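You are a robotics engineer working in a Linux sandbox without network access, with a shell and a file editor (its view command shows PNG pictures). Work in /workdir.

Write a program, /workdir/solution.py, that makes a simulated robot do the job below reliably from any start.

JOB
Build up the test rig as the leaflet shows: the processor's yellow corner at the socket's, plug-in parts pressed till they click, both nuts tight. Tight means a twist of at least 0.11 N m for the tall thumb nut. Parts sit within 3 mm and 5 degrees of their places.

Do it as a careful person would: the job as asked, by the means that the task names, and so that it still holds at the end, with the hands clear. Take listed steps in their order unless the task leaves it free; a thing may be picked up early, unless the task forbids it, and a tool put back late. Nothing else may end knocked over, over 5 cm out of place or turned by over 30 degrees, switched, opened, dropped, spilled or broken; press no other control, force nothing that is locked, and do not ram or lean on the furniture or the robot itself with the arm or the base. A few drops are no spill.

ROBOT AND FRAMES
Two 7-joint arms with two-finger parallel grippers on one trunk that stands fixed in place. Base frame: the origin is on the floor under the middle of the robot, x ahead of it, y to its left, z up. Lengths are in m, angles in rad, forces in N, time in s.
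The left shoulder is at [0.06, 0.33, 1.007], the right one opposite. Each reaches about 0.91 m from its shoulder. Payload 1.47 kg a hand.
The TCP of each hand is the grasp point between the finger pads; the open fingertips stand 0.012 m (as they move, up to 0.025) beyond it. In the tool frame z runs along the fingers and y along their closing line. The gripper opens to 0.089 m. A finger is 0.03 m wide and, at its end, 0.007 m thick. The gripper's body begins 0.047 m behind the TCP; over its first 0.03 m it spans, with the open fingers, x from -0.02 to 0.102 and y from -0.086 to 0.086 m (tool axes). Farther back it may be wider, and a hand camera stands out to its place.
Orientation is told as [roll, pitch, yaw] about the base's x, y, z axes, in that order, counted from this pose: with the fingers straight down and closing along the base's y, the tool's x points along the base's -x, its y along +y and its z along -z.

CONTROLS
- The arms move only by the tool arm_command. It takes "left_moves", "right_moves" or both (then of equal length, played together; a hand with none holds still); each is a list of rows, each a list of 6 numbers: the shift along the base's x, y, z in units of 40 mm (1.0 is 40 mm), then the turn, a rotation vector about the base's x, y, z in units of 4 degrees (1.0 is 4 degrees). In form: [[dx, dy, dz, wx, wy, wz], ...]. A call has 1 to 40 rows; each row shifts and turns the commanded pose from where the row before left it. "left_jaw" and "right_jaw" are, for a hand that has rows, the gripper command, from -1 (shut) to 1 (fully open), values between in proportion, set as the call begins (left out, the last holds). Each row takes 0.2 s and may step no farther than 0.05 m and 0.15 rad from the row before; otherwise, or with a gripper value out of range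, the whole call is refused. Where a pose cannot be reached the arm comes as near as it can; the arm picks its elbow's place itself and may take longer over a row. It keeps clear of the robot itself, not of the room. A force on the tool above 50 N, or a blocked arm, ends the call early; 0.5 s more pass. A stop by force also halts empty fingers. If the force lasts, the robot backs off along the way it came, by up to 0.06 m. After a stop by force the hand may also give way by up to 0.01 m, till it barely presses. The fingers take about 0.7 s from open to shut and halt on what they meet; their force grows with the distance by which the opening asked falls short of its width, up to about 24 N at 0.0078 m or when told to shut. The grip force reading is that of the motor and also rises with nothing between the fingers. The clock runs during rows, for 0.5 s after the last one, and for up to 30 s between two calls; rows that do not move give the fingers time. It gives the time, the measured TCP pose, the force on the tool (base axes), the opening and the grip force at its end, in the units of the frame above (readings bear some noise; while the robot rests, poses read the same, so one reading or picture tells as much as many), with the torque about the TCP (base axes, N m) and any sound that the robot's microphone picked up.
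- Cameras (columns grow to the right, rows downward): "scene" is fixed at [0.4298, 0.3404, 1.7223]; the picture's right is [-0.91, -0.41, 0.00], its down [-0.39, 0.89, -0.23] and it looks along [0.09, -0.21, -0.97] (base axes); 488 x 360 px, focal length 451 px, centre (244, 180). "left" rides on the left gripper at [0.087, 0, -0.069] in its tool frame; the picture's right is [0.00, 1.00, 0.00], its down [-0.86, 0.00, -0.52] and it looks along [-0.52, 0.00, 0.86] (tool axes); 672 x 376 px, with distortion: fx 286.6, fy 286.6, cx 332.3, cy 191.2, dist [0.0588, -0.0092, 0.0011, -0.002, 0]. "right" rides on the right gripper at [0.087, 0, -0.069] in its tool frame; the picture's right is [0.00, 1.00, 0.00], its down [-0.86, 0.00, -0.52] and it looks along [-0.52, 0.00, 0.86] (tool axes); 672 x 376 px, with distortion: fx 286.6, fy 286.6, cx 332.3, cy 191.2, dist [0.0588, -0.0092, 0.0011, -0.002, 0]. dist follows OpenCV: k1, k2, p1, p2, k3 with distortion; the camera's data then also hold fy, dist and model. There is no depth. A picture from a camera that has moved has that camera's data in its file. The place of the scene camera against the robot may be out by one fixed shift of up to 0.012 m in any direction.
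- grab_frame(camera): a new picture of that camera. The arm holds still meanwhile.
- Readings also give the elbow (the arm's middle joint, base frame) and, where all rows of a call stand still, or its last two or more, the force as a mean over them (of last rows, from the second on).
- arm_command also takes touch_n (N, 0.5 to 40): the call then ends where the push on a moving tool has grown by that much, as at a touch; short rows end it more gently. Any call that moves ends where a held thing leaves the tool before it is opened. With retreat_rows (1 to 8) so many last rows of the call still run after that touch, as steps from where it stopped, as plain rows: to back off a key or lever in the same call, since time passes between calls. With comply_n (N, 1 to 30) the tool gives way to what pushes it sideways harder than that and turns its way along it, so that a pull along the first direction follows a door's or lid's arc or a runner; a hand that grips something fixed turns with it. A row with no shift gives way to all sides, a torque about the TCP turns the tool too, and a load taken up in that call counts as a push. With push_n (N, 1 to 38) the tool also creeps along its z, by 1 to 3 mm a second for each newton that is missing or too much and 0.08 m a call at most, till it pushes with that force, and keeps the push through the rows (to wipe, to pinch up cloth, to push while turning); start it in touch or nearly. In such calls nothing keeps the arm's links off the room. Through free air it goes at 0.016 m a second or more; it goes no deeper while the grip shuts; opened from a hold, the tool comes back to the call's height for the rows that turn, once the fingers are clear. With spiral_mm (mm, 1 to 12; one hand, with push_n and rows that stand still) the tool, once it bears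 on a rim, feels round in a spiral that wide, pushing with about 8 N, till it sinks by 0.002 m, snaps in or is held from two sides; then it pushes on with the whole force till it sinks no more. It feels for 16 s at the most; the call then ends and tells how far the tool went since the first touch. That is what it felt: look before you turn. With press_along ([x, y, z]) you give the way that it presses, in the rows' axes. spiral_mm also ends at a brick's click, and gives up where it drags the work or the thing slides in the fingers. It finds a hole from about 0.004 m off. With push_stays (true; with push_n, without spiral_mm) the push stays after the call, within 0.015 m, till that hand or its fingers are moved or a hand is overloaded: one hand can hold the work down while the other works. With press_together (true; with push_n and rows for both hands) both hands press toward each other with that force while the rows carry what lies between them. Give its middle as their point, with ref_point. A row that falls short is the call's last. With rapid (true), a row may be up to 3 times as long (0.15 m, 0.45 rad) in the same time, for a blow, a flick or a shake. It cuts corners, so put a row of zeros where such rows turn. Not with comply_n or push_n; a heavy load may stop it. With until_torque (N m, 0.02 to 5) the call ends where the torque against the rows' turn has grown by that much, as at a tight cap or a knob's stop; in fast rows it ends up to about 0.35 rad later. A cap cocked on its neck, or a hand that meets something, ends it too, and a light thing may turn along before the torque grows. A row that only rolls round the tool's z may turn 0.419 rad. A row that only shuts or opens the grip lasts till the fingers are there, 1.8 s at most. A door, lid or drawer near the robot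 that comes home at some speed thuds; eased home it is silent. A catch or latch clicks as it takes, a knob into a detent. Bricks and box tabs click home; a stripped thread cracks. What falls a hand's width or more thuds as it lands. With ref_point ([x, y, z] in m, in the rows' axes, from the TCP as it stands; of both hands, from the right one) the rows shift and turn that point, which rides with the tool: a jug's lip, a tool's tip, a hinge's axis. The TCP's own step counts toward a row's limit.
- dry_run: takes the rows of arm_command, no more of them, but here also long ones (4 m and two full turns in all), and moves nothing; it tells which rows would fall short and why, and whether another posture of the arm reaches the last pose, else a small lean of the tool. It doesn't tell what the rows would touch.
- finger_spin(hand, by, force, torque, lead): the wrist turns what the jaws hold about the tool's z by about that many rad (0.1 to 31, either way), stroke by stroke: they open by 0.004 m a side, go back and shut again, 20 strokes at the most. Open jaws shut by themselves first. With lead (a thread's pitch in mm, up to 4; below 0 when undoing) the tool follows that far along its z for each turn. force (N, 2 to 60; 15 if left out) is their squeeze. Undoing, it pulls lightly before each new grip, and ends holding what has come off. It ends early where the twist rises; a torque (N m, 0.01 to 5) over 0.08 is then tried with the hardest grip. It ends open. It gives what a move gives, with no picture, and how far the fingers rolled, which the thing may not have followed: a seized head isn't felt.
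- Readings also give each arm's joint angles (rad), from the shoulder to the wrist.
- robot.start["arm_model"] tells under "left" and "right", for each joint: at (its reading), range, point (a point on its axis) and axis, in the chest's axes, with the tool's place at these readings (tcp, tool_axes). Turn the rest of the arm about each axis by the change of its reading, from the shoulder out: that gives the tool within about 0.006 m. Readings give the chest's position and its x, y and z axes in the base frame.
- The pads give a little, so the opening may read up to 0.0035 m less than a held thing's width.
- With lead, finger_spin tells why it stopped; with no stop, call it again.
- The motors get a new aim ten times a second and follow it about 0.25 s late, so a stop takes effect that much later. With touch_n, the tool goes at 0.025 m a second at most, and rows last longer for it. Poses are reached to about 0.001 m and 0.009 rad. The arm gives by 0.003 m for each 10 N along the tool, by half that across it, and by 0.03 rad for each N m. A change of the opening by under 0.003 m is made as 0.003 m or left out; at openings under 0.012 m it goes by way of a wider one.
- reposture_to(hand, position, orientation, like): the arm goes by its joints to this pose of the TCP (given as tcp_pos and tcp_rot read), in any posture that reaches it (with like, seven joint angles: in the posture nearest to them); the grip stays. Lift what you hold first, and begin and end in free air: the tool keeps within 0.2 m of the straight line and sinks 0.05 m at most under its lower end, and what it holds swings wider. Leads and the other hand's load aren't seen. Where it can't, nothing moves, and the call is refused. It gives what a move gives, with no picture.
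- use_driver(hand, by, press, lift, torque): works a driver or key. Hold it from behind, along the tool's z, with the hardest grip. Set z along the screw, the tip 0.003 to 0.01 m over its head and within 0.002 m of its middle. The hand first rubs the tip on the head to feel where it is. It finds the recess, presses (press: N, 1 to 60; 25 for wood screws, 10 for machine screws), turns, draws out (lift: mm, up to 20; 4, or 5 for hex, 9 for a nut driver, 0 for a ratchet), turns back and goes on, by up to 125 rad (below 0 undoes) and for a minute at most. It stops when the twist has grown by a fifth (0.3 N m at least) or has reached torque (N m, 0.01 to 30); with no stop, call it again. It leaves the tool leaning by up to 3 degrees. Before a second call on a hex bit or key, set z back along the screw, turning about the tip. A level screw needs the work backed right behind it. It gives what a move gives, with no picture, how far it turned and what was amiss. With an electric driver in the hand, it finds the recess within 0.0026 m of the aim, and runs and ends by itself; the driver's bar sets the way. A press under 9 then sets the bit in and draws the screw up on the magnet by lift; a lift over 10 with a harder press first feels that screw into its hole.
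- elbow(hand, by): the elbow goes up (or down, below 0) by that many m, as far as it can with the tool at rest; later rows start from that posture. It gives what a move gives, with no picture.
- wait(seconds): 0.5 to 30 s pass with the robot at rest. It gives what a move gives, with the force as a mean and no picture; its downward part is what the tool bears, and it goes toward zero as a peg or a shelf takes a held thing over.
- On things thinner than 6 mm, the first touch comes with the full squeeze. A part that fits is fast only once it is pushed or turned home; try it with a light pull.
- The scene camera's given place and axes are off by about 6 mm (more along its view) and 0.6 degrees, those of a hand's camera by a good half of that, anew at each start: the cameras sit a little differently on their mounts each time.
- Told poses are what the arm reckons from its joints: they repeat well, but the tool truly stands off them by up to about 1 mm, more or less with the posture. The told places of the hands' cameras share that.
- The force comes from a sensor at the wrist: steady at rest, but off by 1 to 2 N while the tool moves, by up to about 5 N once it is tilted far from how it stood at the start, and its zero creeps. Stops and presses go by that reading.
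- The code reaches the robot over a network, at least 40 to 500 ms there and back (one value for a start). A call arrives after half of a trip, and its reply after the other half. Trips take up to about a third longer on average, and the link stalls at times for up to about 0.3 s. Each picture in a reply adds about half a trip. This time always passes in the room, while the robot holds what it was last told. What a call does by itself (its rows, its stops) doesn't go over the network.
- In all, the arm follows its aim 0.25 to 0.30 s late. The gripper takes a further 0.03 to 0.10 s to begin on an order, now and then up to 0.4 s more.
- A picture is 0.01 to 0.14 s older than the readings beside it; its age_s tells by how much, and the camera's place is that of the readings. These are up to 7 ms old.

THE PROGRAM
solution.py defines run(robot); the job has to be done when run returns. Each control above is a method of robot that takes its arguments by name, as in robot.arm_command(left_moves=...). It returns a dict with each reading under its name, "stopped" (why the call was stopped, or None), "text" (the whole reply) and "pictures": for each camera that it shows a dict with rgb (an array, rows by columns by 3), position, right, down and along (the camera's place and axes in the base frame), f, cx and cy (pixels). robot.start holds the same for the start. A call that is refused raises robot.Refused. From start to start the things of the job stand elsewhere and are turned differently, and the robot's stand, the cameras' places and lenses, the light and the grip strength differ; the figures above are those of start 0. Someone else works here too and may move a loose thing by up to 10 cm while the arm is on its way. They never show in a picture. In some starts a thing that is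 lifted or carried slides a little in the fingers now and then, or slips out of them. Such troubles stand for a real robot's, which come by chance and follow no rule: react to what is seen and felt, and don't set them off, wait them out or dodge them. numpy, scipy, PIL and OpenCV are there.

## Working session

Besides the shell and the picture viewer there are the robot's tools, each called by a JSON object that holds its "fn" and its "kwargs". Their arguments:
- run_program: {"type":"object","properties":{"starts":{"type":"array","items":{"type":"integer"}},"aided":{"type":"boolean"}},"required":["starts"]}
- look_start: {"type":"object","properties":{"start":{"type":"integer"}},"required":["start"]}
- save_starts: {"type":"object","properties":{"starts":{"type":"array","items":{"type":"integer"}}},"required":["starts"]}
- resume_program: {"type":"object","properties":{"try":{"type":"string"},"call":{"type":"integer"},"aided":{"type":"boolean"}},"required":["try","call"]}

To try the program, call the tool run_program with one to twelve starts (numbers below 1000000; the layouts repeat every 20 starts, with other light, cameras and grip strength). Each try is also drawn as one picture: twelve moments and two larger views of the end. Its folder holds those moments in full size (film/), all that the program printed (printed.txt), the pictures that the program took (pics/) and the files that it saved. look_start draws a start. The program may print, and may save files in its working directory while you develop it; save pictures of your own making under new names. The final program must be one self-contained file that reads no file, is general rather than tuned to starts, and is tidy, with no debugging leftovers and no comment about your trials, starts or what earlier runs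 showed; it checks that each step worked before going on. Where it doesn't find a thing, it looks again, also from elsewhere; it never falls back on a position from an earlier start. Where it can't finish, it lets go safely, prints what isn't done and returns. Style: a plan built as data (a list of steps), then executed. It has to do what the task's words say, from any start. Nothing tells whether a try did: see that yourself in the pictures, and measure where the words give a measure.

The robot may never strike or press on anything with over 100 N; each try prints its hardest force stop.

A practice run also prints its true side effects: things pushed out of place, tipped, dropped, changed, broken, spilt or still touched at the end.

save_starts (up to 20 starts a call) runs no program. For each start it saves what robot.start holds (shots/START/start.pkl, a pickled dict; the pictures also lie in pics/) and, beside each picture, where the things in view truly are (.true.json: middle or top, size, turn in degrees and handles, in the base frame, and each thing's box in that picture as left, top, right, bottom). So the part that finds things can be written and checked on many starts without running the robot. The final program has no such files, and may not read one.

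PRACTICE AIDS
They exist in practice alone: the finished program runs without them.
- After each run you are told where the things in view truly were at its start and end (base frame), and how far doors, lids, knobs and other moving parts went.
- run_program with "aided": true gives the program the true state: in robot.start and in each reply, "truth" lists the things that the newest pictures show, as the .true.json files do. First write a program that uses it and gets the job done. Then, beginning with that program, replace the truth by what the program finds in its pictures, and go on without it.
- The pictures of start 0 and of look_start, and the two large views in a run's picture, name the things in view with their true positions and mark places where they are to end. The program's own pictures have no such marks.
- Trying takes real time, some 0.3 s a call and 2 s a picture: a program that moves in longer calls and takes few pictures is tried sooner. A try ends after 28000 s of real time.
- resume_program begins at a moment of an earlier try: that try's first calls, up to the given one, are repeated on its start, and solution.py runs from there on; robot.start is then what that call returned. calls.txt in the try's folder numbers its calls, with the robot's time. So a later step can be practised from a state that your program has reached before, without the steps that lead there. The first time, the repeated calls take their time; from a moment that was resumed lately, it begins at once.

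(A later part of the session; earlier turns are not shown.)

```bash
cd /workdir; cat src/a_geom.py src/b_arm.py src/c_shapes.py
```

```text
"""Builds up the test rig of the leaflet with two arms and their hand cameras.

Lengths are in mm and poses are 4 x 4 matrices; metres appear only in calls to the robot.
"""
from dataclasses import dataclass, field, replace

import cv2
import numpy as np
from scipy.ndimage import distance_transform_edt
from scipy.optimize import least_squares
from scipy.spatial.transform import Rotation

# ---------------------------------------------------------------- geometry

DEG = np.pi / 180
UP = np.array([0.0, 0.0, 1.0])
TABLE_Z = 740.0


class Trouble(Exception):
    """A step did not go as it should, and may be tried again."""


class Refusal(Trouble):
    """The robot refused a call and did not move."""


class Impasse(Exception):
    """A step cannot be done."""


def rotation(vector):
    return cv2.Rodrigues(np.asarray(vector, float))[0]


def rotation_vector(matrix):
    return Rotation.from_matrix(matrix[:3, :3]).as_rotvec()


def frame(place=(0, 0, 0), axes=np.eye(3)):
    pose = np.eye(4)
    pose[:3, :3], pose[:3, 3] = axes, place
    return pose


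def at(x=0.0, y=0.0, z=0.0, yaw=0.0):
    return frame((x, y, z), rotation(UP * yaw * DEG))


def turned(x=0.0, y=0.0, z=0.0):
    return frame(axes=rotation(np.array([x, y, z]) * DEG))


def twist(six):
    return frame(six[:3], rotation(six[3:6]))


def untwist(pose):
    return np.r_[pose[:3, 3], rotation_vector(pose)]


def inverse(pose):
    return np.linalg.inv(pose)


def apply(pose, points):
    return np.asarray(points, float) @ pose[:3, :3].T + pose[:3, 3]


def shifted(pose, by):
    return frame(pose[:3, 3] + by, pose[:3, :3])


def raised(pose, height):
    return shifted(pose, UP * height)


def gap(pose, goal):
    """Shift and turn, in base axes, that lead from one pose to another."""
    return goal[:3, 3] - pose[:3, 3], rotation_vector(goal[:3, :3] @ pose[:3, :3].T)


def length(vector):
    return float(np.linalg.norm(vector))


def unit(vector):
    return vector / length(vector)


def heading(pose):
    return np.arctan2(pose[1, 0], pose[0, 0]) / DEG


def angle_between(pose, other):
    return length(gap(pose, other)[1]) / DEG


def wrap(angle, period=2 * np.pi):
    return (angle + period / 2) % period - period / 2


FINGERS_DOWN = frame(axes=np.diag([-1.0, 1.0, -1.0]))


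def tool_pose(place, yaw=0.0, lean=0.0):
    """Fingers down; a lean about the closing line lifts the camera's side."""
    return at(*place, yaw=yaw) @ FINGERS_DOWN @ turned(y=lean)


def lean_of(tool):
    return np.arctan2(tool[2, 0], -tool[2, 2]) / DEG


# ---------------------------------------------------------------- arms

CAMERA_MOUNT = frame((87, 0, -69), np.array([[0, 1, 0], [-0.8563, 0, -0.5165], [-0.5165, 0, 0.8563]]).T)
FULL_OPENING = 88.9
STILL = [0.0] * 6


class Kinematics:
    """Elbow-up postures of one arm, from the joint model that the robot gives."""

    def __init__(self, model, chest):
        self.zero = np.array(model["at"])
        self.limits = np.array(model["range"])
        self.points = apply(chest, np.array(model["point"]) * 1000)
        self.axes = np.array(model["axis"]) @ chest[:3, :3].T
        self.axes /= np.linalg.norm(self.axes, axis=1, keepdims=True)
        self.tool = chest @ frame(np.array(model["tcp"]) * 1000,
                                  Rotation.from_matrix(np.array(model["tool_axes"]).T).as_matrix())
        self.shoulder = self.points[0]
        self.mirror = np.sign(self.axes[0, 2])

    def forward(self, angles):
        """The tool's pose and the joints' points and axes."""
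        chain, points, axes = np.eye(4), [], []
        for point, axis, change in zip(self.points, self.axes, angles - self.zero):
            points.append(apply(chain, point))
            axes.append(chain[:3, :3] @ axis)
            turn = rotation(axis * change)
            chain = chain @ frame(point - turn @ point, turn)
        return chain @ self.tool, np.array(points), np.array(axes)

    def posture(self, goal):
        """Joint angles for a tool pose, or None if it is out of comfortable reach."""
        wrist = apply(goal, (0, 0, -247)) - self.shoulder
        if length(wrist) > 730 or wrist[0] < 130:
            return None
        angles, free = self.first_guess(goal, np.arctan2(wrist[1], wrist[0])), [0, 1, 3, 4, 5, 6]
        for _ in range(30):
            pose, points, axes = self.forward(angles)
            shift, turn = gap(pose, goal)
            error = np.r_[shift / 300, turn]
            if length(error) < 1e-3:
                angles[6] = wrap(angles[6])
                return angles if self.margin(angles) > 0 else None
            jacobian = np.c_[np.cross(axes, pose[:3, 3] - points) / 300, axes][free].T
            step = jacobian.T @ np.linalg.solve(jacobian @ jacobian.T + 1e-3 * np.eye(6), error)
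            angles[free] += step / max(1, np.abs(step).max() / 0.5)
        return None

    def first_guess(self, goal, bearing):
        """A half-stretched arm whose three wrist joints, one by one, turn the tool toward the goal."""
        angles = np.array([self.mirror * bearing, 0.2, 0, 1.7, 0, 1.3, 0])
        for joint, column in ((4, 2), (5, 2), (6, 0)):
            pose, _, axes = self.forward(angles)
            now, wanted = np.cross(axes[joint], pose[:3, column]), np.cross(axes[joint], goal[:3, column])
            angles[joint] += np.arctan2(np.cross(now, wanted) @ axes[joint], now @ wanted)
        return angles

    def margin(self, angles):
        """How far, in rad, a posture is from a joint's end and from a straight elbow."""
        room = np.minimum(angles - self.limits[:, 0], self.limits[:, 1] - angles)
        return min(np.delete(room, 3).min() - 0.15, room[3] - 0.06, angles[3] - 0.72)


def rows_between(pose, goal, step):
    shift, turn = gap(pose, goal)
    count = int(np.ceil(max(length(shift) / step, length(turn) / 0.12, 1)))
    return [list(np.r_[shift / 40, turn / (4 * DEG)] / count)] * count


class Arm:
    def __init__(self, link, side):
        start = link.robot.start
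        chest = frame(np.array(start["chest position"]) * 1000, np.array(start["chest axes"]).T)
        self.link, self.side, self.other = link, side, None
        self.kinematics = Kinematics(start["arm_model"][side], chest)
        self.outward = 1 if side == "left" else -1
        self.parking = tool_pose((330, 480 * self.outward, 1000), -90 * self.outward)
        self.mount, self.balance, self.aim = CAMERA_MOUNT, np.ones(3), self.pose

    def reading(self, name):
        return np.array(self.link.reply[f"{self.side}_{name}"], float)

    @property
    def pose(self):
        turn = Rotation.from_euler("xyz", self.reading("tcp_rot")).as_matrix()
        return frame(self.reading("tcp_pos") * 1000, turn) @ FINGERS_DOWN

    @property
    def opening(self):
        return float(self.reading("width")) * 1000

    def reaches(self, pose):
        return self.kinematics.posture(pose) is not None

    def is_near(self, pose):
        """Whether a pose is reached without much change of the present posture."""
        return self.reaches(pose) and np.abs(self.kinematics.posture(pose) - self.reading("joint angles")).max() < 1.3

    def look(self):
        picture = self.link.robot.grab_frame(camera=self.side)["pictures"][self.side]
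        return View(picture, self.pose, self.opening, self.mount, self.balance)

    def even_out(self, view, places, percentile):
        """Sets the camera's gains so that the table, at places that are mostly bare, looks neutral."""
        pixels = view.project(places[None])
        gains = TABLE_GREY / np.percentile(view.sample(pixels)[view.shows(pixels)], percentile, axis=0)
        self.balance = self.balance * gains
        view.image *= np.float32(gains)

    def rows_to(self, goal, step):
        """Rows from the motors' aim, which is reckoned from earlier rows and drawn toward the readings."""
        shift, turn = gap(self.aim, self.pose)
        pull = 0.3 if length(shift) < 2.5 and length(turn) < DEG else 1
        return rows_between(frame(self.aim[:3, 3] + pull * shift, rotation(pull * turn) @ self.aim[:3, :3]), goal, step)

    def command(self, rows, **options):
        """Plays rows; returns why they were stopped, or None."""
        return self.link.call("arm_command", **{f"{self.side}_moves": rows}, **options)["stopped"]

    def is_at(self, goal):
        return length(gap(self.pose, goal)[0]) < 4 and angle_between(self.pose, goal) < 2

    def move(self, goal, step=25.0):
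        """A straight move through free air."""
        for _ in range(2):
            stopped = self.command(self.rows_to(goal, step) + [STILL])
            self.aim = self.pose if stopped else goal
            if stopped:
                raise Trouble(stopped)
            if self.is_at(goal):
                return
        raise Trouble(f"the {self.side} arm fell short")

    def settle(self, goal, tip):
        """Repeats a short move till a point that rides with the tool is over its goal."""
        for _ in range(4):
            if length((apply(goal, tip) - apply(self.pose, tip)) * (1, 1, 0.3)) < 0.45:
                return
            self.move(goal, 10)

    def feel(self, goal, force=3.0, step=5.0, back=UP):
        """A slow move that ends at a touch; returns how far it stayed short of the goal, along `back`."""
        stopped = self.command(self.rows_to(goal, step), touch_n=force)
        short = gap(goal, self.pose)[0] @ back
        self.aim = shifted(goal, back * short if stopped else 0)
        return short

    def push(self, force, rows=(STILL,) * 8, **options):
        """Presses down, aiming a little at the shoulder because the arm gives outward."""
        inward = (self.kinematics.shoulder - self.pose[:3, 3]) * (1, 1, 0)
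        self.command(list(rows), push_n=force, press_along=list(unit(0.3 * unit(inward) - UP)), **options)
        self.aim = self.pose

    def wiggle(self):
        """Works the tool to and fro along its pads under a light push."""
        along = self.pose[:3, 0] * 0.5 / 40
        self.push(5, [[*along * way, 0, 0, 0.08 * turn] for way, turn in zip(
            np.repeat([1, -1, 1], [5, 10, 5]), np.tile(np.repeat([1, -1, 1], [1, 2, 1]), 5) * 3)])

    def swing_to(self, goal):
        """A move by the joints into the elbow-up posture, or by rows along that way."""
        angles = self.kinematics.posture(goal)
        if angles is None:
            raise Trouble(f"a pose is out of the {self.side} arm's reach")
        told = Rotation.from_matrix((goal @ FINGERS_DOWN @ turned(0.002, 0.002))[:3, :3]).as_euler("xyz")  # off gimbal lock
        try:
            stopped = self.link.call("reposture_to", hand=self.side, position=list(goal[:3, 3] / 1000),
                                     orientation=list(told), like=list(angles))["stopped"]
        except Refusal:
            way = [self.kinematics.forward(between)[0] for between in np.linspace(self.reading("joint angles"), angles, 4)]
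            for pose in way[1:-1]:
                self.move(raised(pose, max(0, goal[2, 3] - pose[2, 3])))
            stopped = None
        self.aim = self.pose
        if stopped:
            raise Trouble(stopped)
        if not self.is_at(goal):
            self.move(goal)

    def sag(self, goal):
        """How far a swing to the goal would sink under its lower end."""
        start, end = self.reading("joint angles"), self.kinematics.posture(goal)
        if end is None:
            return 0.0
        heights = [self.kinematics.forward(angles)[0][2, 3] for angles in np.linspace(start, end, 7)]
        return min(heights[0], heights[-1]) - min(heights)

    def grip(self, opening):
        self.command([STILL], **{f"{self.side}_jaw": float(np.clip(2 * opening / FULL_OPENING - 1, -1, 1))})


class Link:
    """The robot and its newest readings."""

    def __init__(self, robot):
        self.robot, self.reply, self.clicks = robot, robot.start, 0

    def call(self, control, **arguments):
        try:
            self.reply = getattr(self.robot, control)(**arguments)
        except self.robot.Refused as refusal:
            raise Refusal(f"{control} was refused: {refusal}") from None
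        self.clicks += any(line.startswith("heard") and "snap" in line for line in self.reply["text"].splitlines())
        if "left the tool" in (self.reply["stopped"] or ""):
            raise Trouble("it slipped out of the fingers")
        return self.reply


# ---------------------------------------------------------------- shapes


class Prism:
    """A convex outline, listed anticlockwise, drawn out along x, y or z."""

    def __init__(self, outline, span, colour, axis=2):
        order = np.roll([0, 1, 2], axis + 1)
        outline = np.array(outline, float)
        count = len(outline)
        sides = np.roll(outline, -1, 0) - outline
        outward = np.c_[sides[:, 1], -sides[:, 0], np.zeros(count)] / np.hypot(*sides.T)[:, None]
        self.colour = np.array(colour, float)
        self.corners = np.vstack([np.c_[outline, np.full(count, end)] for end in span])[:, order]
        self.normals = np.vstack([outward, -UP, UP])[:, order]
        self.offsets = (self.normals @ self.corners.T).max(1)
        self.edges = []  # two corners and the two faces that meet there
        for k in range(count):
            after = (k + 1) % count
            self.edges += [(k, after, k, count), (k + count, after + count, k, count + 1),
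                           (k, k + count, k, (k - 1) % count)]


def box(xs, ys, zs, colour):
    return Prism([(xs[0], ys[0]), (xs[1], ys[0]), (xs[1], ys[1]), (xs[0], ys[1])], zs, colour)


def block(x, y, size_x, size_y, zs, colour):
    return box((x - size_x / 2, x + size_x / 2), (y - size_y / 2, y + size_y / 2), zs, colour)


def disc(a, b, diameter, span, colour, axis=2, sides=16):
    angles = (np.arange(sides) + 0.5) * 2 * np.pi / sides
    radius = diameter / (1 + np.cos(np.pi / sides))
    return Prism(np.c_[a + radius * np.cos(angles), b + radius * np.sin(angles)], span, colour, axis)


def rim(x, y, size_x, size_y, wall, zs, colour):
    return [prism for side in (-0.5, 0.5) for prism in (
        block(x + side * (size_x - wall), y, wall, size_y, zs, colour),
        block(x, y + side * (size_y - wall), size_x, wall, zs, colour))]


class Shape:
    """Prisms, with points strewn along their edges."""

    def __init__(self, prisms, spacing=1.5, shades=(), side_light=0.55):
        self.prisms = [*prisms, *shades]  # shades only darken; they have no edges
        self.side_light = side_light
        self.vertices = np.vstack([prism.corners for prism in prisms])
        self.low, self.high = self.vertices.min(0), self.vertices.max(0)
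        self.middle = (self.low + self.high) / 2
        self.corners = np.array([(x, y, z) for x in (self.low[0], self.high[0])
                                 for y in (self.low[1], self.high[1]) for z in (self.low[2], self.high[2])])
        samples = []
        for prism in prisms:
            for a, b, first, second in prism.edges:
                run = prism.corners[b] - prism.corners[a]
                count = int(length(run) / spacing + 0.7)
                samples += [(prism.corners[a] + run * (k + 0.5) / count, run / length(run),
                             prism.normals[first], prism.normals[second]) for k in range(count)]
        self.points, self.tangents, *self.faces = np.array(samples).transpose(1, 0, 2)


@dataclass(eq=False)
class Thing:
    name: str
    shape: Shape
    pose: np.ndarray = None
    on: object = None  # the thing or the arm that bears it; None for the table
    lost: bool = False  # it is not known where it is
    stray: bool = False  # it may lie anyhow and on anything
    views: list = ()  # those in which a stray part was found
    in_tool: np.ndarray = None  # its pose in the frame of the tool that holds it
    misses: tuple = ()  # the grips by which it did not come up
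    setbacks: int = 0  # how often something has gone wrong since it was taken

    @property
    def middle(self):
        return apply(self.pose, self.shape.middle)

    @property
    def vertices(self):
        return apply(self.pose, self.shape.vertices)


def on_table(shape, pose):
    """The pose at the height at which the shape touches the table."""
    return raised(pose, TABLE_Z - apply(pose, shape.vertices)[:, 2].min())
```

```bash
cd /workdir; cat src/d_models.py src/g_plan.py src/h_grasp.py
```

```text
# ---------------------------------------------------------------- models

FINGER_GREY = (45, 45, 45)


def finger_plate(half, end, ys):
    outline = [(end, 2.5 - half), (end, half - 2.5), (end - 2.5, half), (-40, half), (-40, -half), (end - 2.5, -half)]
    return Prism(outline, ys, FINGER_GREY, axis=1)


FINGER = Shape([finger_plate(15.8, 0.2, (2, 7)), finger_plate(15.1, -0.8, (0.2, 2)),
                Prism([(-8, -4.5), (-8, 4.5), (-11, 7.3), (-45, 7.3), (-45, -7.3), (-11, -4.5)], (7, 14), FINGER_GREY, axis=1)])
KNUCKLE = Shape([Prism([(3, -42), (3, -75), (48, -75), (19, -42), (11, -39)], (-15, 15), FINGER_GREY, axis=0)])


def finger_reach(opening):
    """How far the fingertips stand beyond the TCP."""
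    return np.sqrt(50 ** 2 - (opening / 2 - 10.7) ** 2) - 24.9


def fingers(tool, opening):
    """Both fingers, then both knuckles."""
    return [Thing("finger", shape, tool @ turned(z=turn) @ at(0, opening / 2, finger_reach(opening)))
            for shape in (FINGER, KNUCKLE) for turn in (0, 180)]


BLACK, HOLE, WHITE, STEEL = (68, 70, 74), (15, 15, 18), (228, 226, 220), (165, 165, 167)
YELLOW, BRASS, GOLD = (230, 188, 68), (195, 158, 64), (200, 178, 105)
PINK, POCKET = (178, 134, 148), (135, 98, 110)
BOARD_TOP = 17.4


def slot(x, y, size_x, size_y, top, colour, inside):
    return [block(x, y, size_x, size_y, (BOARD_TOP, top), colour),
            block(x, y, size_x - 4.2, size_y - 4.2, (top, top + 0.1), inside)]


def seat_rim(x, y, size_x, size_y):
    return [*rim(x, y, size_x, size_y, 1.5, (BOARD_TOP, 22.3), (66, 66, 70)),
            block(x, y, size_x - 3, size_y - 3, (BOARD_TOP, 19.6), (80, 81, 86))]


def plug(thickness, half, notch=None):
    """A dark tongue with gold contacts, in two pieces if it is keyed."""
    spans = [(-half, half)] if notch is None else [(-half, notch - 0.9), (notch + 0.9, half)]
    return [box((-thickness / 2 - proud, thickness / 2 + proud), (first + inset, last - inset), zs, colour)
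            for first, last in spans for proud, inset, zs, colour in ((0, 0, (0, 8), (62, 64, 60)), (0.05, 0.6, (1, 5.8), GOLD))]


def socket_corner(sx, sy):
    colour = YELLOW if (sx, sy) == (-1, 1) else WHITE
    return [block(-36 + 22.25 * sx, 12 + 18 * sy, 3.1, 11.6, (22.3, 25.6), colour),
            block(-36 + 18 * sx, 12 + 22.25 * sy, 11.6, 3.1, (22.3, 25.6), colour)]


SIGNS = [(-1, -1), (-1, 1), (1, -1), (1, 1)]
RIG = Shape([
    block(0, 0, 236, 210, (0, 6.7), (85, 89, 98)), block(0, 0, 220.4, 190, (16, BOARD_TOP), (60, 84, 68)),
    *[disc(105 * sx, 90 * sy, 5.1, (BOARD_TOP, 18.7), WHITE, sides=8) for sx, sy in SIGNS],
    block(-36, 12, 48.8, 48.8, (BOARD_TOP, 22.3), WHITE), block(-36, 12, 35.7, 35.7, (22.3, 22.4), (95, 85, 70)),
    *[prism for signs in SIGNS for prism in socket_corner(*signs)],
    *[prism for y in (-30, 54) for prism in (disc(-36, y, 8.5, (BOARD_TOP, 26.4), STEEL, sides=6),
                                              disc(-36, y, 3.9, (26.4, 39), STEEL, sides=8))],
    *seat_rim(15, 12, 16.9, 53), *seat_rim(55, -22, 33.2, 33.2),
    *slot(99, 18, 8, 91.4, 27.9, WHITE, (130, 130, 120)), *slot(60, 54, 8, 28, 27.9, WHITE, (130, 130, 120)),
    *slot(66, -73, 8, 26.4, 25.9, BLACK, HOLE),
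    *slot(-30, -62, 139.8, 8, 25.9, BLACK, HOLE), *slot(-30, -84, 139.8, 8, 25.9, BLACK, HOLE),
    *slot(-96, 72, 9, 16.4, 26.8, BLACK, HOLE), *slot(-96, 38, 10.8, 14.4, 26.8, (195, 82, 80), (80, 18, 18)),
    *slot(-96, 3, 9, 22.4, 26.8, (126, 88, 162), (45, 20, 65)),
    *slot(-96, -36, 9, 19.4, 26.8, (75, 115, 205), (20, 35, 80)),
    *[block(x, 87, 17.1, 15, (BOARD_TOP, 30.5), (170, 170, 175)) for x in range(-61, 12, 24)],
    *[disc(31, y, 4.8, (BOARD_TOP, 23.7), (122, 122, 126), sides=8) for y in range(7, 71, 9)]], 2.5, side_light=0.33)

HOLDER = Shape([block(0, 0, 289.2, 159, (0, 8), PINK), *[block(*pocket, (8, 14.2), POCKET) for pocket in (
    (-120.3, 43, 10.6, 19.2), (-120.3, -37, 12.2, 17.3), (-70.3, 43, 10.7, 25.2), (-70.3, -37, 10.7, 22.3),
    (-20.1, 0, 10.1, 142.7), (21.9, 0, 10.1, 142.7), (68.1, -47, 10.1, 29.3), (68.1, 38, 10.1, 30.9),
    (120, 6, 10.1, 94.5))]], 2.5, side_light=0.45)
TRAY = Shape([box((-36.5, 37), (-103, 27.2), (0, 8), PINK), block(0, 0, 36.5, 36.5, (8, 18), PINK)], 2.5, side_light=0.4)

EASEL = Shape([Prism([(0, -3), (278, 157), (0, 200)], (-214, 214), WHITE, axis=1)], 10)
LEAFLET_FOOT = Shape([block(23, 0, 76, 420, (0, 65), (205, 205, 205)), *[  # its lowest row of pictures, seen from above
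    block(23, y, 48, 52, (65, 66), (grey, grey, grey)) for y, grey in ((152, 115), (50, 115), (-50, 65), (-150, 50))]], 10)

LONG_SINK = Shape([block(0, 0, 11.8, 48.2, (0, 3.6), BRASS),
                   *[block(0, 3.9 * k, 11.8, 1.4, (3.6, 18), BRASS) for k in range(-6, 7)]],
                  shades=[block(0, 0, 2, 46, (3.6, 14), (40, 28, 8))], side_light=0.45)
SQUARE_SINK = Shape([block(0, 0, 28, 28, (0, 2.8), (35, 75, 145)),
                     *[block(x, y, 1.8, 1.8, (2.8, 14.8), (70, 135, 225))
                       for x in np.linspace(-13.15, 13.15, 8) for y in np.linspace(-13.15, 13.15, 8)]], 2.0, side_light=0.3)
PROCESSOR = Shape([block(0, 0, 40.3, 40.3, (0, 2.5), (55, 85, 64)), block(0, 0, 35.4, 35.4, (2.5, 4.6), (175, 175, 175)),
                   Prism([(-17.1, 17.1), (-17.1, 5.2), (-5.2, 17.1)], (4.6, 4.7), YELLOW)])
COOLER = Shape([block(0, 0, 19.3, 103.5, (0, 2.8), (215, 215, 215)), block(0, 0, 55, 55, (0, 20), (155, 155, 158)),
                *[disc(0, y, 6.6, (2.8, 2.9), (80, 80, 80), sides=12) for y in (-42, 42)],
                *rim(0, 0, 55.2, 55.2, 2.2, (20, 23.7), (65, 65, 70))])
NUT = Shape([disc(0, 0, 12.7, (0, 22.7), (200, 120, 42)), disc(0, 0, 17.8, (22.7, 32.7), (190, 148, 58)),
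             disc(0, 0, 5.1, (32.7, 32.8), (25, 15, 5), sides=8)], 1.2)
FAN = Shape([Prism([(25, -22.2), (25, 22.2), (22.2, 25), (-22.2, 25), (-25, 22.2), (-25, -22.2), (-22.2, -25), (22.2, -25)],
                   (0, 11.5), (64, 63, 64)),
             disc(0, 0, 20.1, (11.5, 11.6), (195, 120, 82)), disc(0, 0, 16, (11.5, 11.65), (66, 65, 68)),
             *[disc(20.2 * sx, 20.2 * sy, 2.7, (-0.1, 11.6), HOLE, sides=8) for sx, sy in SIGNS],
             disc(0, 0, 20.1, (-0.1, 0), (195, 120, 82)),
             block(0, 0, 2, 46, (-0.15, 0), (64, 63, 64)), block(0, 0, 46, 2, (-0.15, 0), (64, 63, 64))],
            shades=[disc(0, 0, 44, (-0.05, 11.55), (115, 62, 34))])
MEMORY = Shape([*plug(1.4, 66.5), block(0, 0, 5.7, 132.4, (7.2, 34), (195, 45, 45)),
                *[block(0, 58.3 - 6 * k, 6.6, 3.1, (22.4, 34.1), (84, 70, 72)) for k in range(5)]])
BEEPER = Shape([*plug(2.5, 5.3), disc(0, 0, 13.2, (8, 21.3), (57, 57, 61)),
                disc(0, 0, 2.1, (21.3, 21.4), WHITE, sides=8)], 1.2)
STARTER = Shape([*plug(4, 4.4), block(0, 0, 13.9, 13.9, (8, 19.4), (222, 212, 207)),
                 disc(0, 0, 9.5, (19.4, 22.3), (228, 82, 78))], 1.2)
DISPLAY = Shape([*plug(2.5, 8.6, -3), block(0, 0, 1.7, 25.6, (7.5, 34.6), (106, 70, 145)),
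                 box((-4.9, -0.8), (-9.7, 9.7), (14.3, 29.4), (55, 60, 62))], 1.2)
CLOCK = Shape([*plug(2.5, 7.1, 2.5), block(0, 0, 1.7, 23.7, (7.3, 35.4), (80, 100, 180)),
               disc(0, 22, 19.4, (-5, -1.7), (205, 175, 182), axis=0)], 1.2)
GRAPHICS = Shape([*plug(1.6, 43, 31.1), box((-0.8, 0.8), (-74.6, 61.9), (7.7, 64.2), (72, 70, 74)),
                  box((-11.9, 3.1), (61.7, 62.4), (8.4, 69.3), STEEL), box((-4.8, -0.8), (-65.4, 47.8), (14, 59.7), (175, 177, 182)),
                  box((-11.8, -4.8), (-67.5, 49.8), (11.1, 59.9), (80, 82, 92)),
                  disc(-10.9, 35.7, 42.6, (-11.9, -11.8), (30, 30, 32), axis=0),
                  disc(-10.9, 35.7, 15.5, (-12, -11.8), (80, 160, 100), axis=0)], 2.0)
NETWORK = Shape([*plug(1.6, 11.4, -2.8), box((-0.8, 0.8), (-36, 25.9), (8, 52.2), (68, 108, 76)),
                 box((-12.9, 3.3), (25.9, 26.5), (8.6, 59.9), STEEL), box((-12.8, -0.8), (8, 25.9), (22.5, 37.6), STEEL),
                 box((-1.9, -0.8), (-18.4, -4.1), (21.9, 35.2), (55, 55, 58))])
FLASH = Shape([*plug(1.4, 10.3, -5.4), block(0, 0, 4.6, 21.5, (7, 80), (222, 122, 48)),
               block(-2.35, 0, 0.1, 15.7, (20.5, 72.1), (50, 50, 55))])


# ---------------------------------------------------------------- the plan


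@dataclass
class Hold:
    """Two faces to close on. In `frame` they lie across y and span x to either side and z from floor to top."""
    frame: np.ndarray
    width: float
    half: float
    floor: float
    top: float

    def pointing(self, flip, lean):
        """The pose of fingertips that point at the middle of the hold."""
        return self.frame @ tool_pose((0, 0, (self.floor + self.top) / 2), flip, lean)


def holds(turns, width, half, floor, top, x=0.0, y=0.0):
    return [Hold(at(x, y, 0, turn), width, half, floor, top) for turn in turns]


@dataclass
class Step:
    """One part of the leaflet: where it is kept, how it is held, where it goes and how it is fixed there."""
    name: str
    shape: Shape
    store: str  # "table", "tray" or "holder"
    stored: np.ndarray  # its pose there
    holds: list
    seat: np.ndarray  # in the rig's frame
    fixing: str  # "lay", "drop", "screw" or "plug"
    lead_in: float  # the height over the seat at which it meets its rim, stud or slot
    period: int = 360  # it fits as well when turned by this many degrees
    button_on_top: bool = False

    @property
    def stands(self):
        """Whether the part can be set down upright on the table."""
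        return self.store == "table" or self.fixing == "drop"


PLAN = [
    Step("long heat sink", LONG_SINK, "table", turned(y=90),
         holds([0], 48.2, 5.9, 4, 18) + holds([90], 11.8, 24, 5, 18), at(15, 12, 20.5), "plug", 2.3, 180),
    Step("square heat sink", SQUARE_SINK, "table", at(), holds([0, 90], 28, 14, 5, 14.8), at(55, -22, 20.5), "plug", 2.3, 90),
    Step("processor", PROCESSOR, "tray", at(0, 0, 18), holds([0, 90], 40.3, 20, -0.6, 4.6), at(-36, 12, 22.4), "drop", 5),
    Step("cooler", COOLER, "table", at(), holds([90], 55, 27, 10, 23.7), at(-36, 12, 27.4), "lay", 11.6, 180),
    Step("first thumb nut", NUT, "tray", at(-20.3, -50.8, 8), holds([0, 45, 90, 135], 17.8, 4, 23.5, 32.7),
         at(-36, 54, 30.6), "screw", 8.4, 45),
    Step("second thumb nut", NUT, "tray", at(18, -86.9, 8), holds([0, 45, 90, 135], 17.8, 4, 23.5, 32.7),
         at(-36, -30, 30.6), "screw", 8.4, 45),
    Step("fan", FAN, "table", at(), holds([0, 90], 50, 22, 4.8, 11.5), at(-36, 12, 48), "plug", 3.1, 90),
    Step("first memory module", MEMORY, "holder", at(21.9, 0, 8), holds([90], 5.7, 30, 14, 34),
         at(-30, -62, 20.9, 90), "plug", 5),
    Step("second memory module", MEMORY, "holder", at(-20.1, 0, 8), holds([90], 5.7, 30, 14, 34),
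         at(-30, -84, 20.9, 90), "plug", 5),
    Step("clock module", CLOCK, "holder", at(-70.2, -37, 8), holds([90], 5.2, 8, 12, 32, x=-1.8),
         at(-96, -36, 20.8), "plug", 6),
    Step("code display", DISPLAY, "holder", at(-70.2, 43, 8), holds([90], 5.8, 9.7, 13, 29.4, x=-2.05),
         at(-96, 3, 20.8), "plug", 6),
    Step("start module", STARTER, "holder", at(-120.2, -37, 8), holds([0, 90], 13.9, 7, 9.5, 19.4),
         at(-96, 38, 20.8), "plug", 6, 180, button_on_top=True),
    Step("beeper", BEEPER, "holder", at(-120.2, 43, 8), holds([0, 90], 13.2, 3, 9.5, 21.3),
         at(-96, 72, 20.8), "plug", 6, 180),
    Step("graphics card", GRAPHICS, "holder", at(120, 6, 8), holds([90], 12.6, 30, 35, 60, x=-5.5, y=-2),
         at(99, 18, 21), "plug", 6.9),
    Step("network card", NETWORK, "holder", at(68.1, 38, 8), holds([90], 2.7, 12, 20, 50, x=-0.55, y=-10),
         at(60, 54, 21), "plug", 6.9),
    Step("flash drive", FLASH, "holder", at(68.1, -47, 8), holds([90], 4.6, 10.7, 55, 80),
         at(66, -73, 20.9), "plug", 5),
]


# ---------------------------------------------------------------- grasps and routes

CARRY_Z = TABLE_Z + 110  # nothing on the table is as high as this
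LEANS = (-25.5, 50.5)
HAND_BODY = Shape([box((-20, 102), (-86, 86), (-77, -47), FINGER_GREY),
                   box((-45, 110), (-70, 70), (-260, -77), FINGER_GREY)], 20)


def distance(points, thing, limit):
    """About how far the nearest of some points is from a thing, if that is under the limit."""
    shape, points = thing.shape, apply(inverse(thing.pose), points)
    points = points[((points > shape.low - limit) & (points < shape.high + limit)).all(1)]
    if not len(points):
        return limit
    return min(limit, *[(points @ prism.normals.T - prism.offsets).max(1).min() for prism in shape.prisms])


def clearance(tool, opening, obstacles, limit=6.0):
    """How far the hand is from the obstacles, up to the limit; its body has to keep clear of the table, too."""
    pieces = [*fingers(tool, opening), Thing("hand", HAND_BODY, tool)]
    vertices = np.vstack([piece.vertices for piece in pieces])
    points = np.vstack([apply(thing.pose, thing.shape.points) for thing in obstacles])
    points = points[points[:, 2] > vertices[:, 2].min() - limit]
    return min(*[distance(points, piece, limit) for piece in pieces], *[distance(vertices, thing, limit) for thing in obstacles],
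               pieces[-1].vertices[:, 2].min() - TABLE_Z - 3)


def roomiest_opening(tool, width, spares, obstacles):
    """The opening round a held width that leaves the fingers most room on both sides, and that room."""
    closed = clearance(tool, width, obstacles)
    return max((min(closed, spare, clearance(tool, width + 2 * spare, obstacles)), width + 2 * spare)
               for spare in spares)[::-1]


def support(shape, pose):
    """The plane just over the table on which a shape lies, in its own frame, as (normal, level)."""
    return pose[2, :3], (shape.vertices @ pose[2, :3]).min() + 1.2


def best_grip(hold, tip, planes):
    """Slides fingers that point as `tip` does till they cover the hold well and stay over the planes.

    Returns the tool's pose in the part's frame and the area that a pad covers.
    """
    outline = apply(tip, FINGER.prisms[0].corners * (1, 0, 1))
    across = np.linspace(-hold.half, hold.half, 21)
    face = np.array([(x, 0, z) for x in across for z in np.linspace(hold.floor, hold.top, 21)])
    seen = apply(inverse(tip) @ hold.frame, face)
    sides, depths = (grid.ravel() for grid in np.meshgrid(np.arange(-20, 20.5), np.arange(-15, 15, 0.25)))
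    allowed = depths < seen[:, 2].min() + 30
    for normal, level in planes:
        allowed &= (outline @ normal).min() + sides * (normal @ tip[:3, 0]) + depths * (normal @ tip[:3, 2]) > level - 0.25
    sides, depths = sides[allowed], depths[allowed]
    if not len(sides):
        return None, 0.0
    covered = (np.abs(seen[:, 0] - sides[:, None]) < 14.5) & (seen[:, 2] < depths[:, None] - 0.8)
    areas = covered.mean(1) * 2 * hold.half * (hold.top - hold.floor)
    off_centre = np.abs(covered @ face[:, 0]) / np.maximum(covered.sum(1), 1)
    best = np.argmax(np.sqrt(areas) - 0.4 * off_centre - 0.03 * np.abs(sides) + 0.02 * depths)
    return tip @ at(sides[best], 0, depths[best] - finger_reach(hold.width)), areas[best]


def carried(tool, things=()):
    """The tool's pose raised till the fingers and what they hold pass over everything."""
    lowest = min(thing.vertices[:, 2].min() for thing in (*fingers(tool, 20), Thing("hand", HAND_BODY, tool), *things))
    return raised(tool, max(0, CARRY_Z - lowest))


@dataclass
class Route:
    """One way to hold a part and to get it somewhere."""
    cost: float
    grip: np.ndarray  # the tool in the part's frame
    width: float  # between the pads
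    opening: float  # to take it
    grounded: bool = False  # the fingertips have to reach down to what the part lies on
    arm: Arm = None
    target: np.ndarray = None  # where the part is let go or handed over
    release: float = None  # the opening to let go of it
    onward: object = None  # the route of the arm that takes the part over


def cost_of(route):
    return route.cost if route else np.inf


def workable(tool, roll=0.3):
    return abs(tool[2, 1]) < roll and tool[2, 2] < 0 and LEANS[0] < lean_of(tool) < LEANS[1]


def slant(tool):
    """What it costs that the fingers do not point straight down."""
    return (np.arccos(np.clip(-tool[2, 2], -1, 1)) / DEG / 20) ** 2


def strain(arm, tool, others=()):
    """How awkward it is for an arm to bring its tool to a pose and to some others."""
    margins = []
    for goal in (tool, *others):
        angles = arm.kinematics.posture(goal)
        if angles is None:
            return np.inf
        margins.append(arm.kinematics.margin(angles))
    return 0.06 / (min(margins) + 0.05) + max(0, -tool[1, 3] * arm.outward) / 400


def lifting(arm, part, pose, grip):
    """How awkward it is to hold a part at a pose and to lift it from there."""
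    return strain(arm, pose @ grip, [raised(carried(pose @ grip, [Thing(part.name, part.shape, pose)]), 10)])


def placed(route, part, poses, obstacles, bound=np.inf):
    """The route led on to the best of some (cost, pose of the part), or None if it would cost more than the bound."""
    best = None
    for cost, pose in sorted(poses, key=lambda entry: entry[0]):
        cost += route.cost
        if cost < bound:
            cost += lifting(route.arm, part, pose, route.grip)
        if cost < bound:
            release, spare = roomiest_opening(pose @ route.grip, route.width, (4, 2.5, 1.5), obstacles)
            if spare > 0.5 and cost + 0.5 / spare < bound:
                bound = cost + 0.5 / spare
                best = replace(route, cost=bound, target=pose, release=release)
    return best


def by_holds(part, step, arms, obstacles, targets):
    """The cheapest route that takes a part by one of its holds, or None.

    `targets(hold, tip)` gives the plane that the fingers have to stay over, and a list of (cost, pose of the part).
    """
    options = []
    for hold in step.holds:
        for flip in (0, 180):
            for angle in range(-180, 180, 5):
                tip = hold.pointing(flip, angle)
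                if workable(part.pose @ tip, 0.65):
                    plane, poses = targets(hold, tip)
                    if poses:
                        options.append((slant(part.pose @ tip) + min(cost for cost, _ in poses), poses, hold, tip, plane))
    best, resting = None, [support(part.shape, part.pose)] if part.on is None else []
    for least, poses, hold, tip, plane in sorted(options, key=lambda option: option[0]):
        if least > cost_of(best):
            break
        grip, area = best_grip(hold, tip, [plane, *resting])
        if area < 25:
            continue
        efforts = {arm: lifting(arm, part, part.pose, grip) for arm in arms}
        if min(efforts.values()) == np.inf:
            continue
        opening, room = roomiest_opening(part.pose @ grip, hold.width, (7, 4, 2.5), obstacles)
        for arm in arms if room > 1.2 else ():
            cost = slant(part.pose @ tip) + 100 / area + 1.5 / room + efforts[arm]
            best = placed(Route(cost, grip, hold.width, opening, arm=arm), part, poses, obstacles, cost_of(best)) or best
    return best


def to_seat(step, rig):
    height = step.lead_in if step.fixing in ("drop", "screw") else 0
    poses = [rig.pose @ step.seat @ at(0, 0, height, yaw) for yaw in range(0, 360, step.period)]

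    def targets(hold, tip):
        allowed = workable(tip, 0.05) and (step.fixing not in ("drop", "screw") or slant(tip) < 0.025)
        return hold and (UP, hold.floor), [(slant(tip), pose) for pose in poses if allowed]

    return targets


def to_table(shape, resting, spots):
    """Onto free spots, let go so little tilted that the part falls into the given resting attitude."""
    def targets(_, tip):
        lean = lean_of(resting @ tip)
        tilt = np.clip(np.clip(lean, LEANS[0] + 0.5, LEANS[1] - 0.5) - lean, -20, 20)
        attitude = resting @ frame(axes=rotation(tip[:3, 1] * tilt * DEG))
        if not workable(attitude @ tip):
            return None, []
        middle = apply(attitude, shape.middle)
        return support(shape, attitude), [
            (cost + abs(tilt) / 10 + slant(attitude @ tip), on_table(shape, at(*spot, 0, yaw) @ shifted(attitude, -middle)))
            for cost, spot in spots for yaw in range(0, 360, 45)]

    return targets
```

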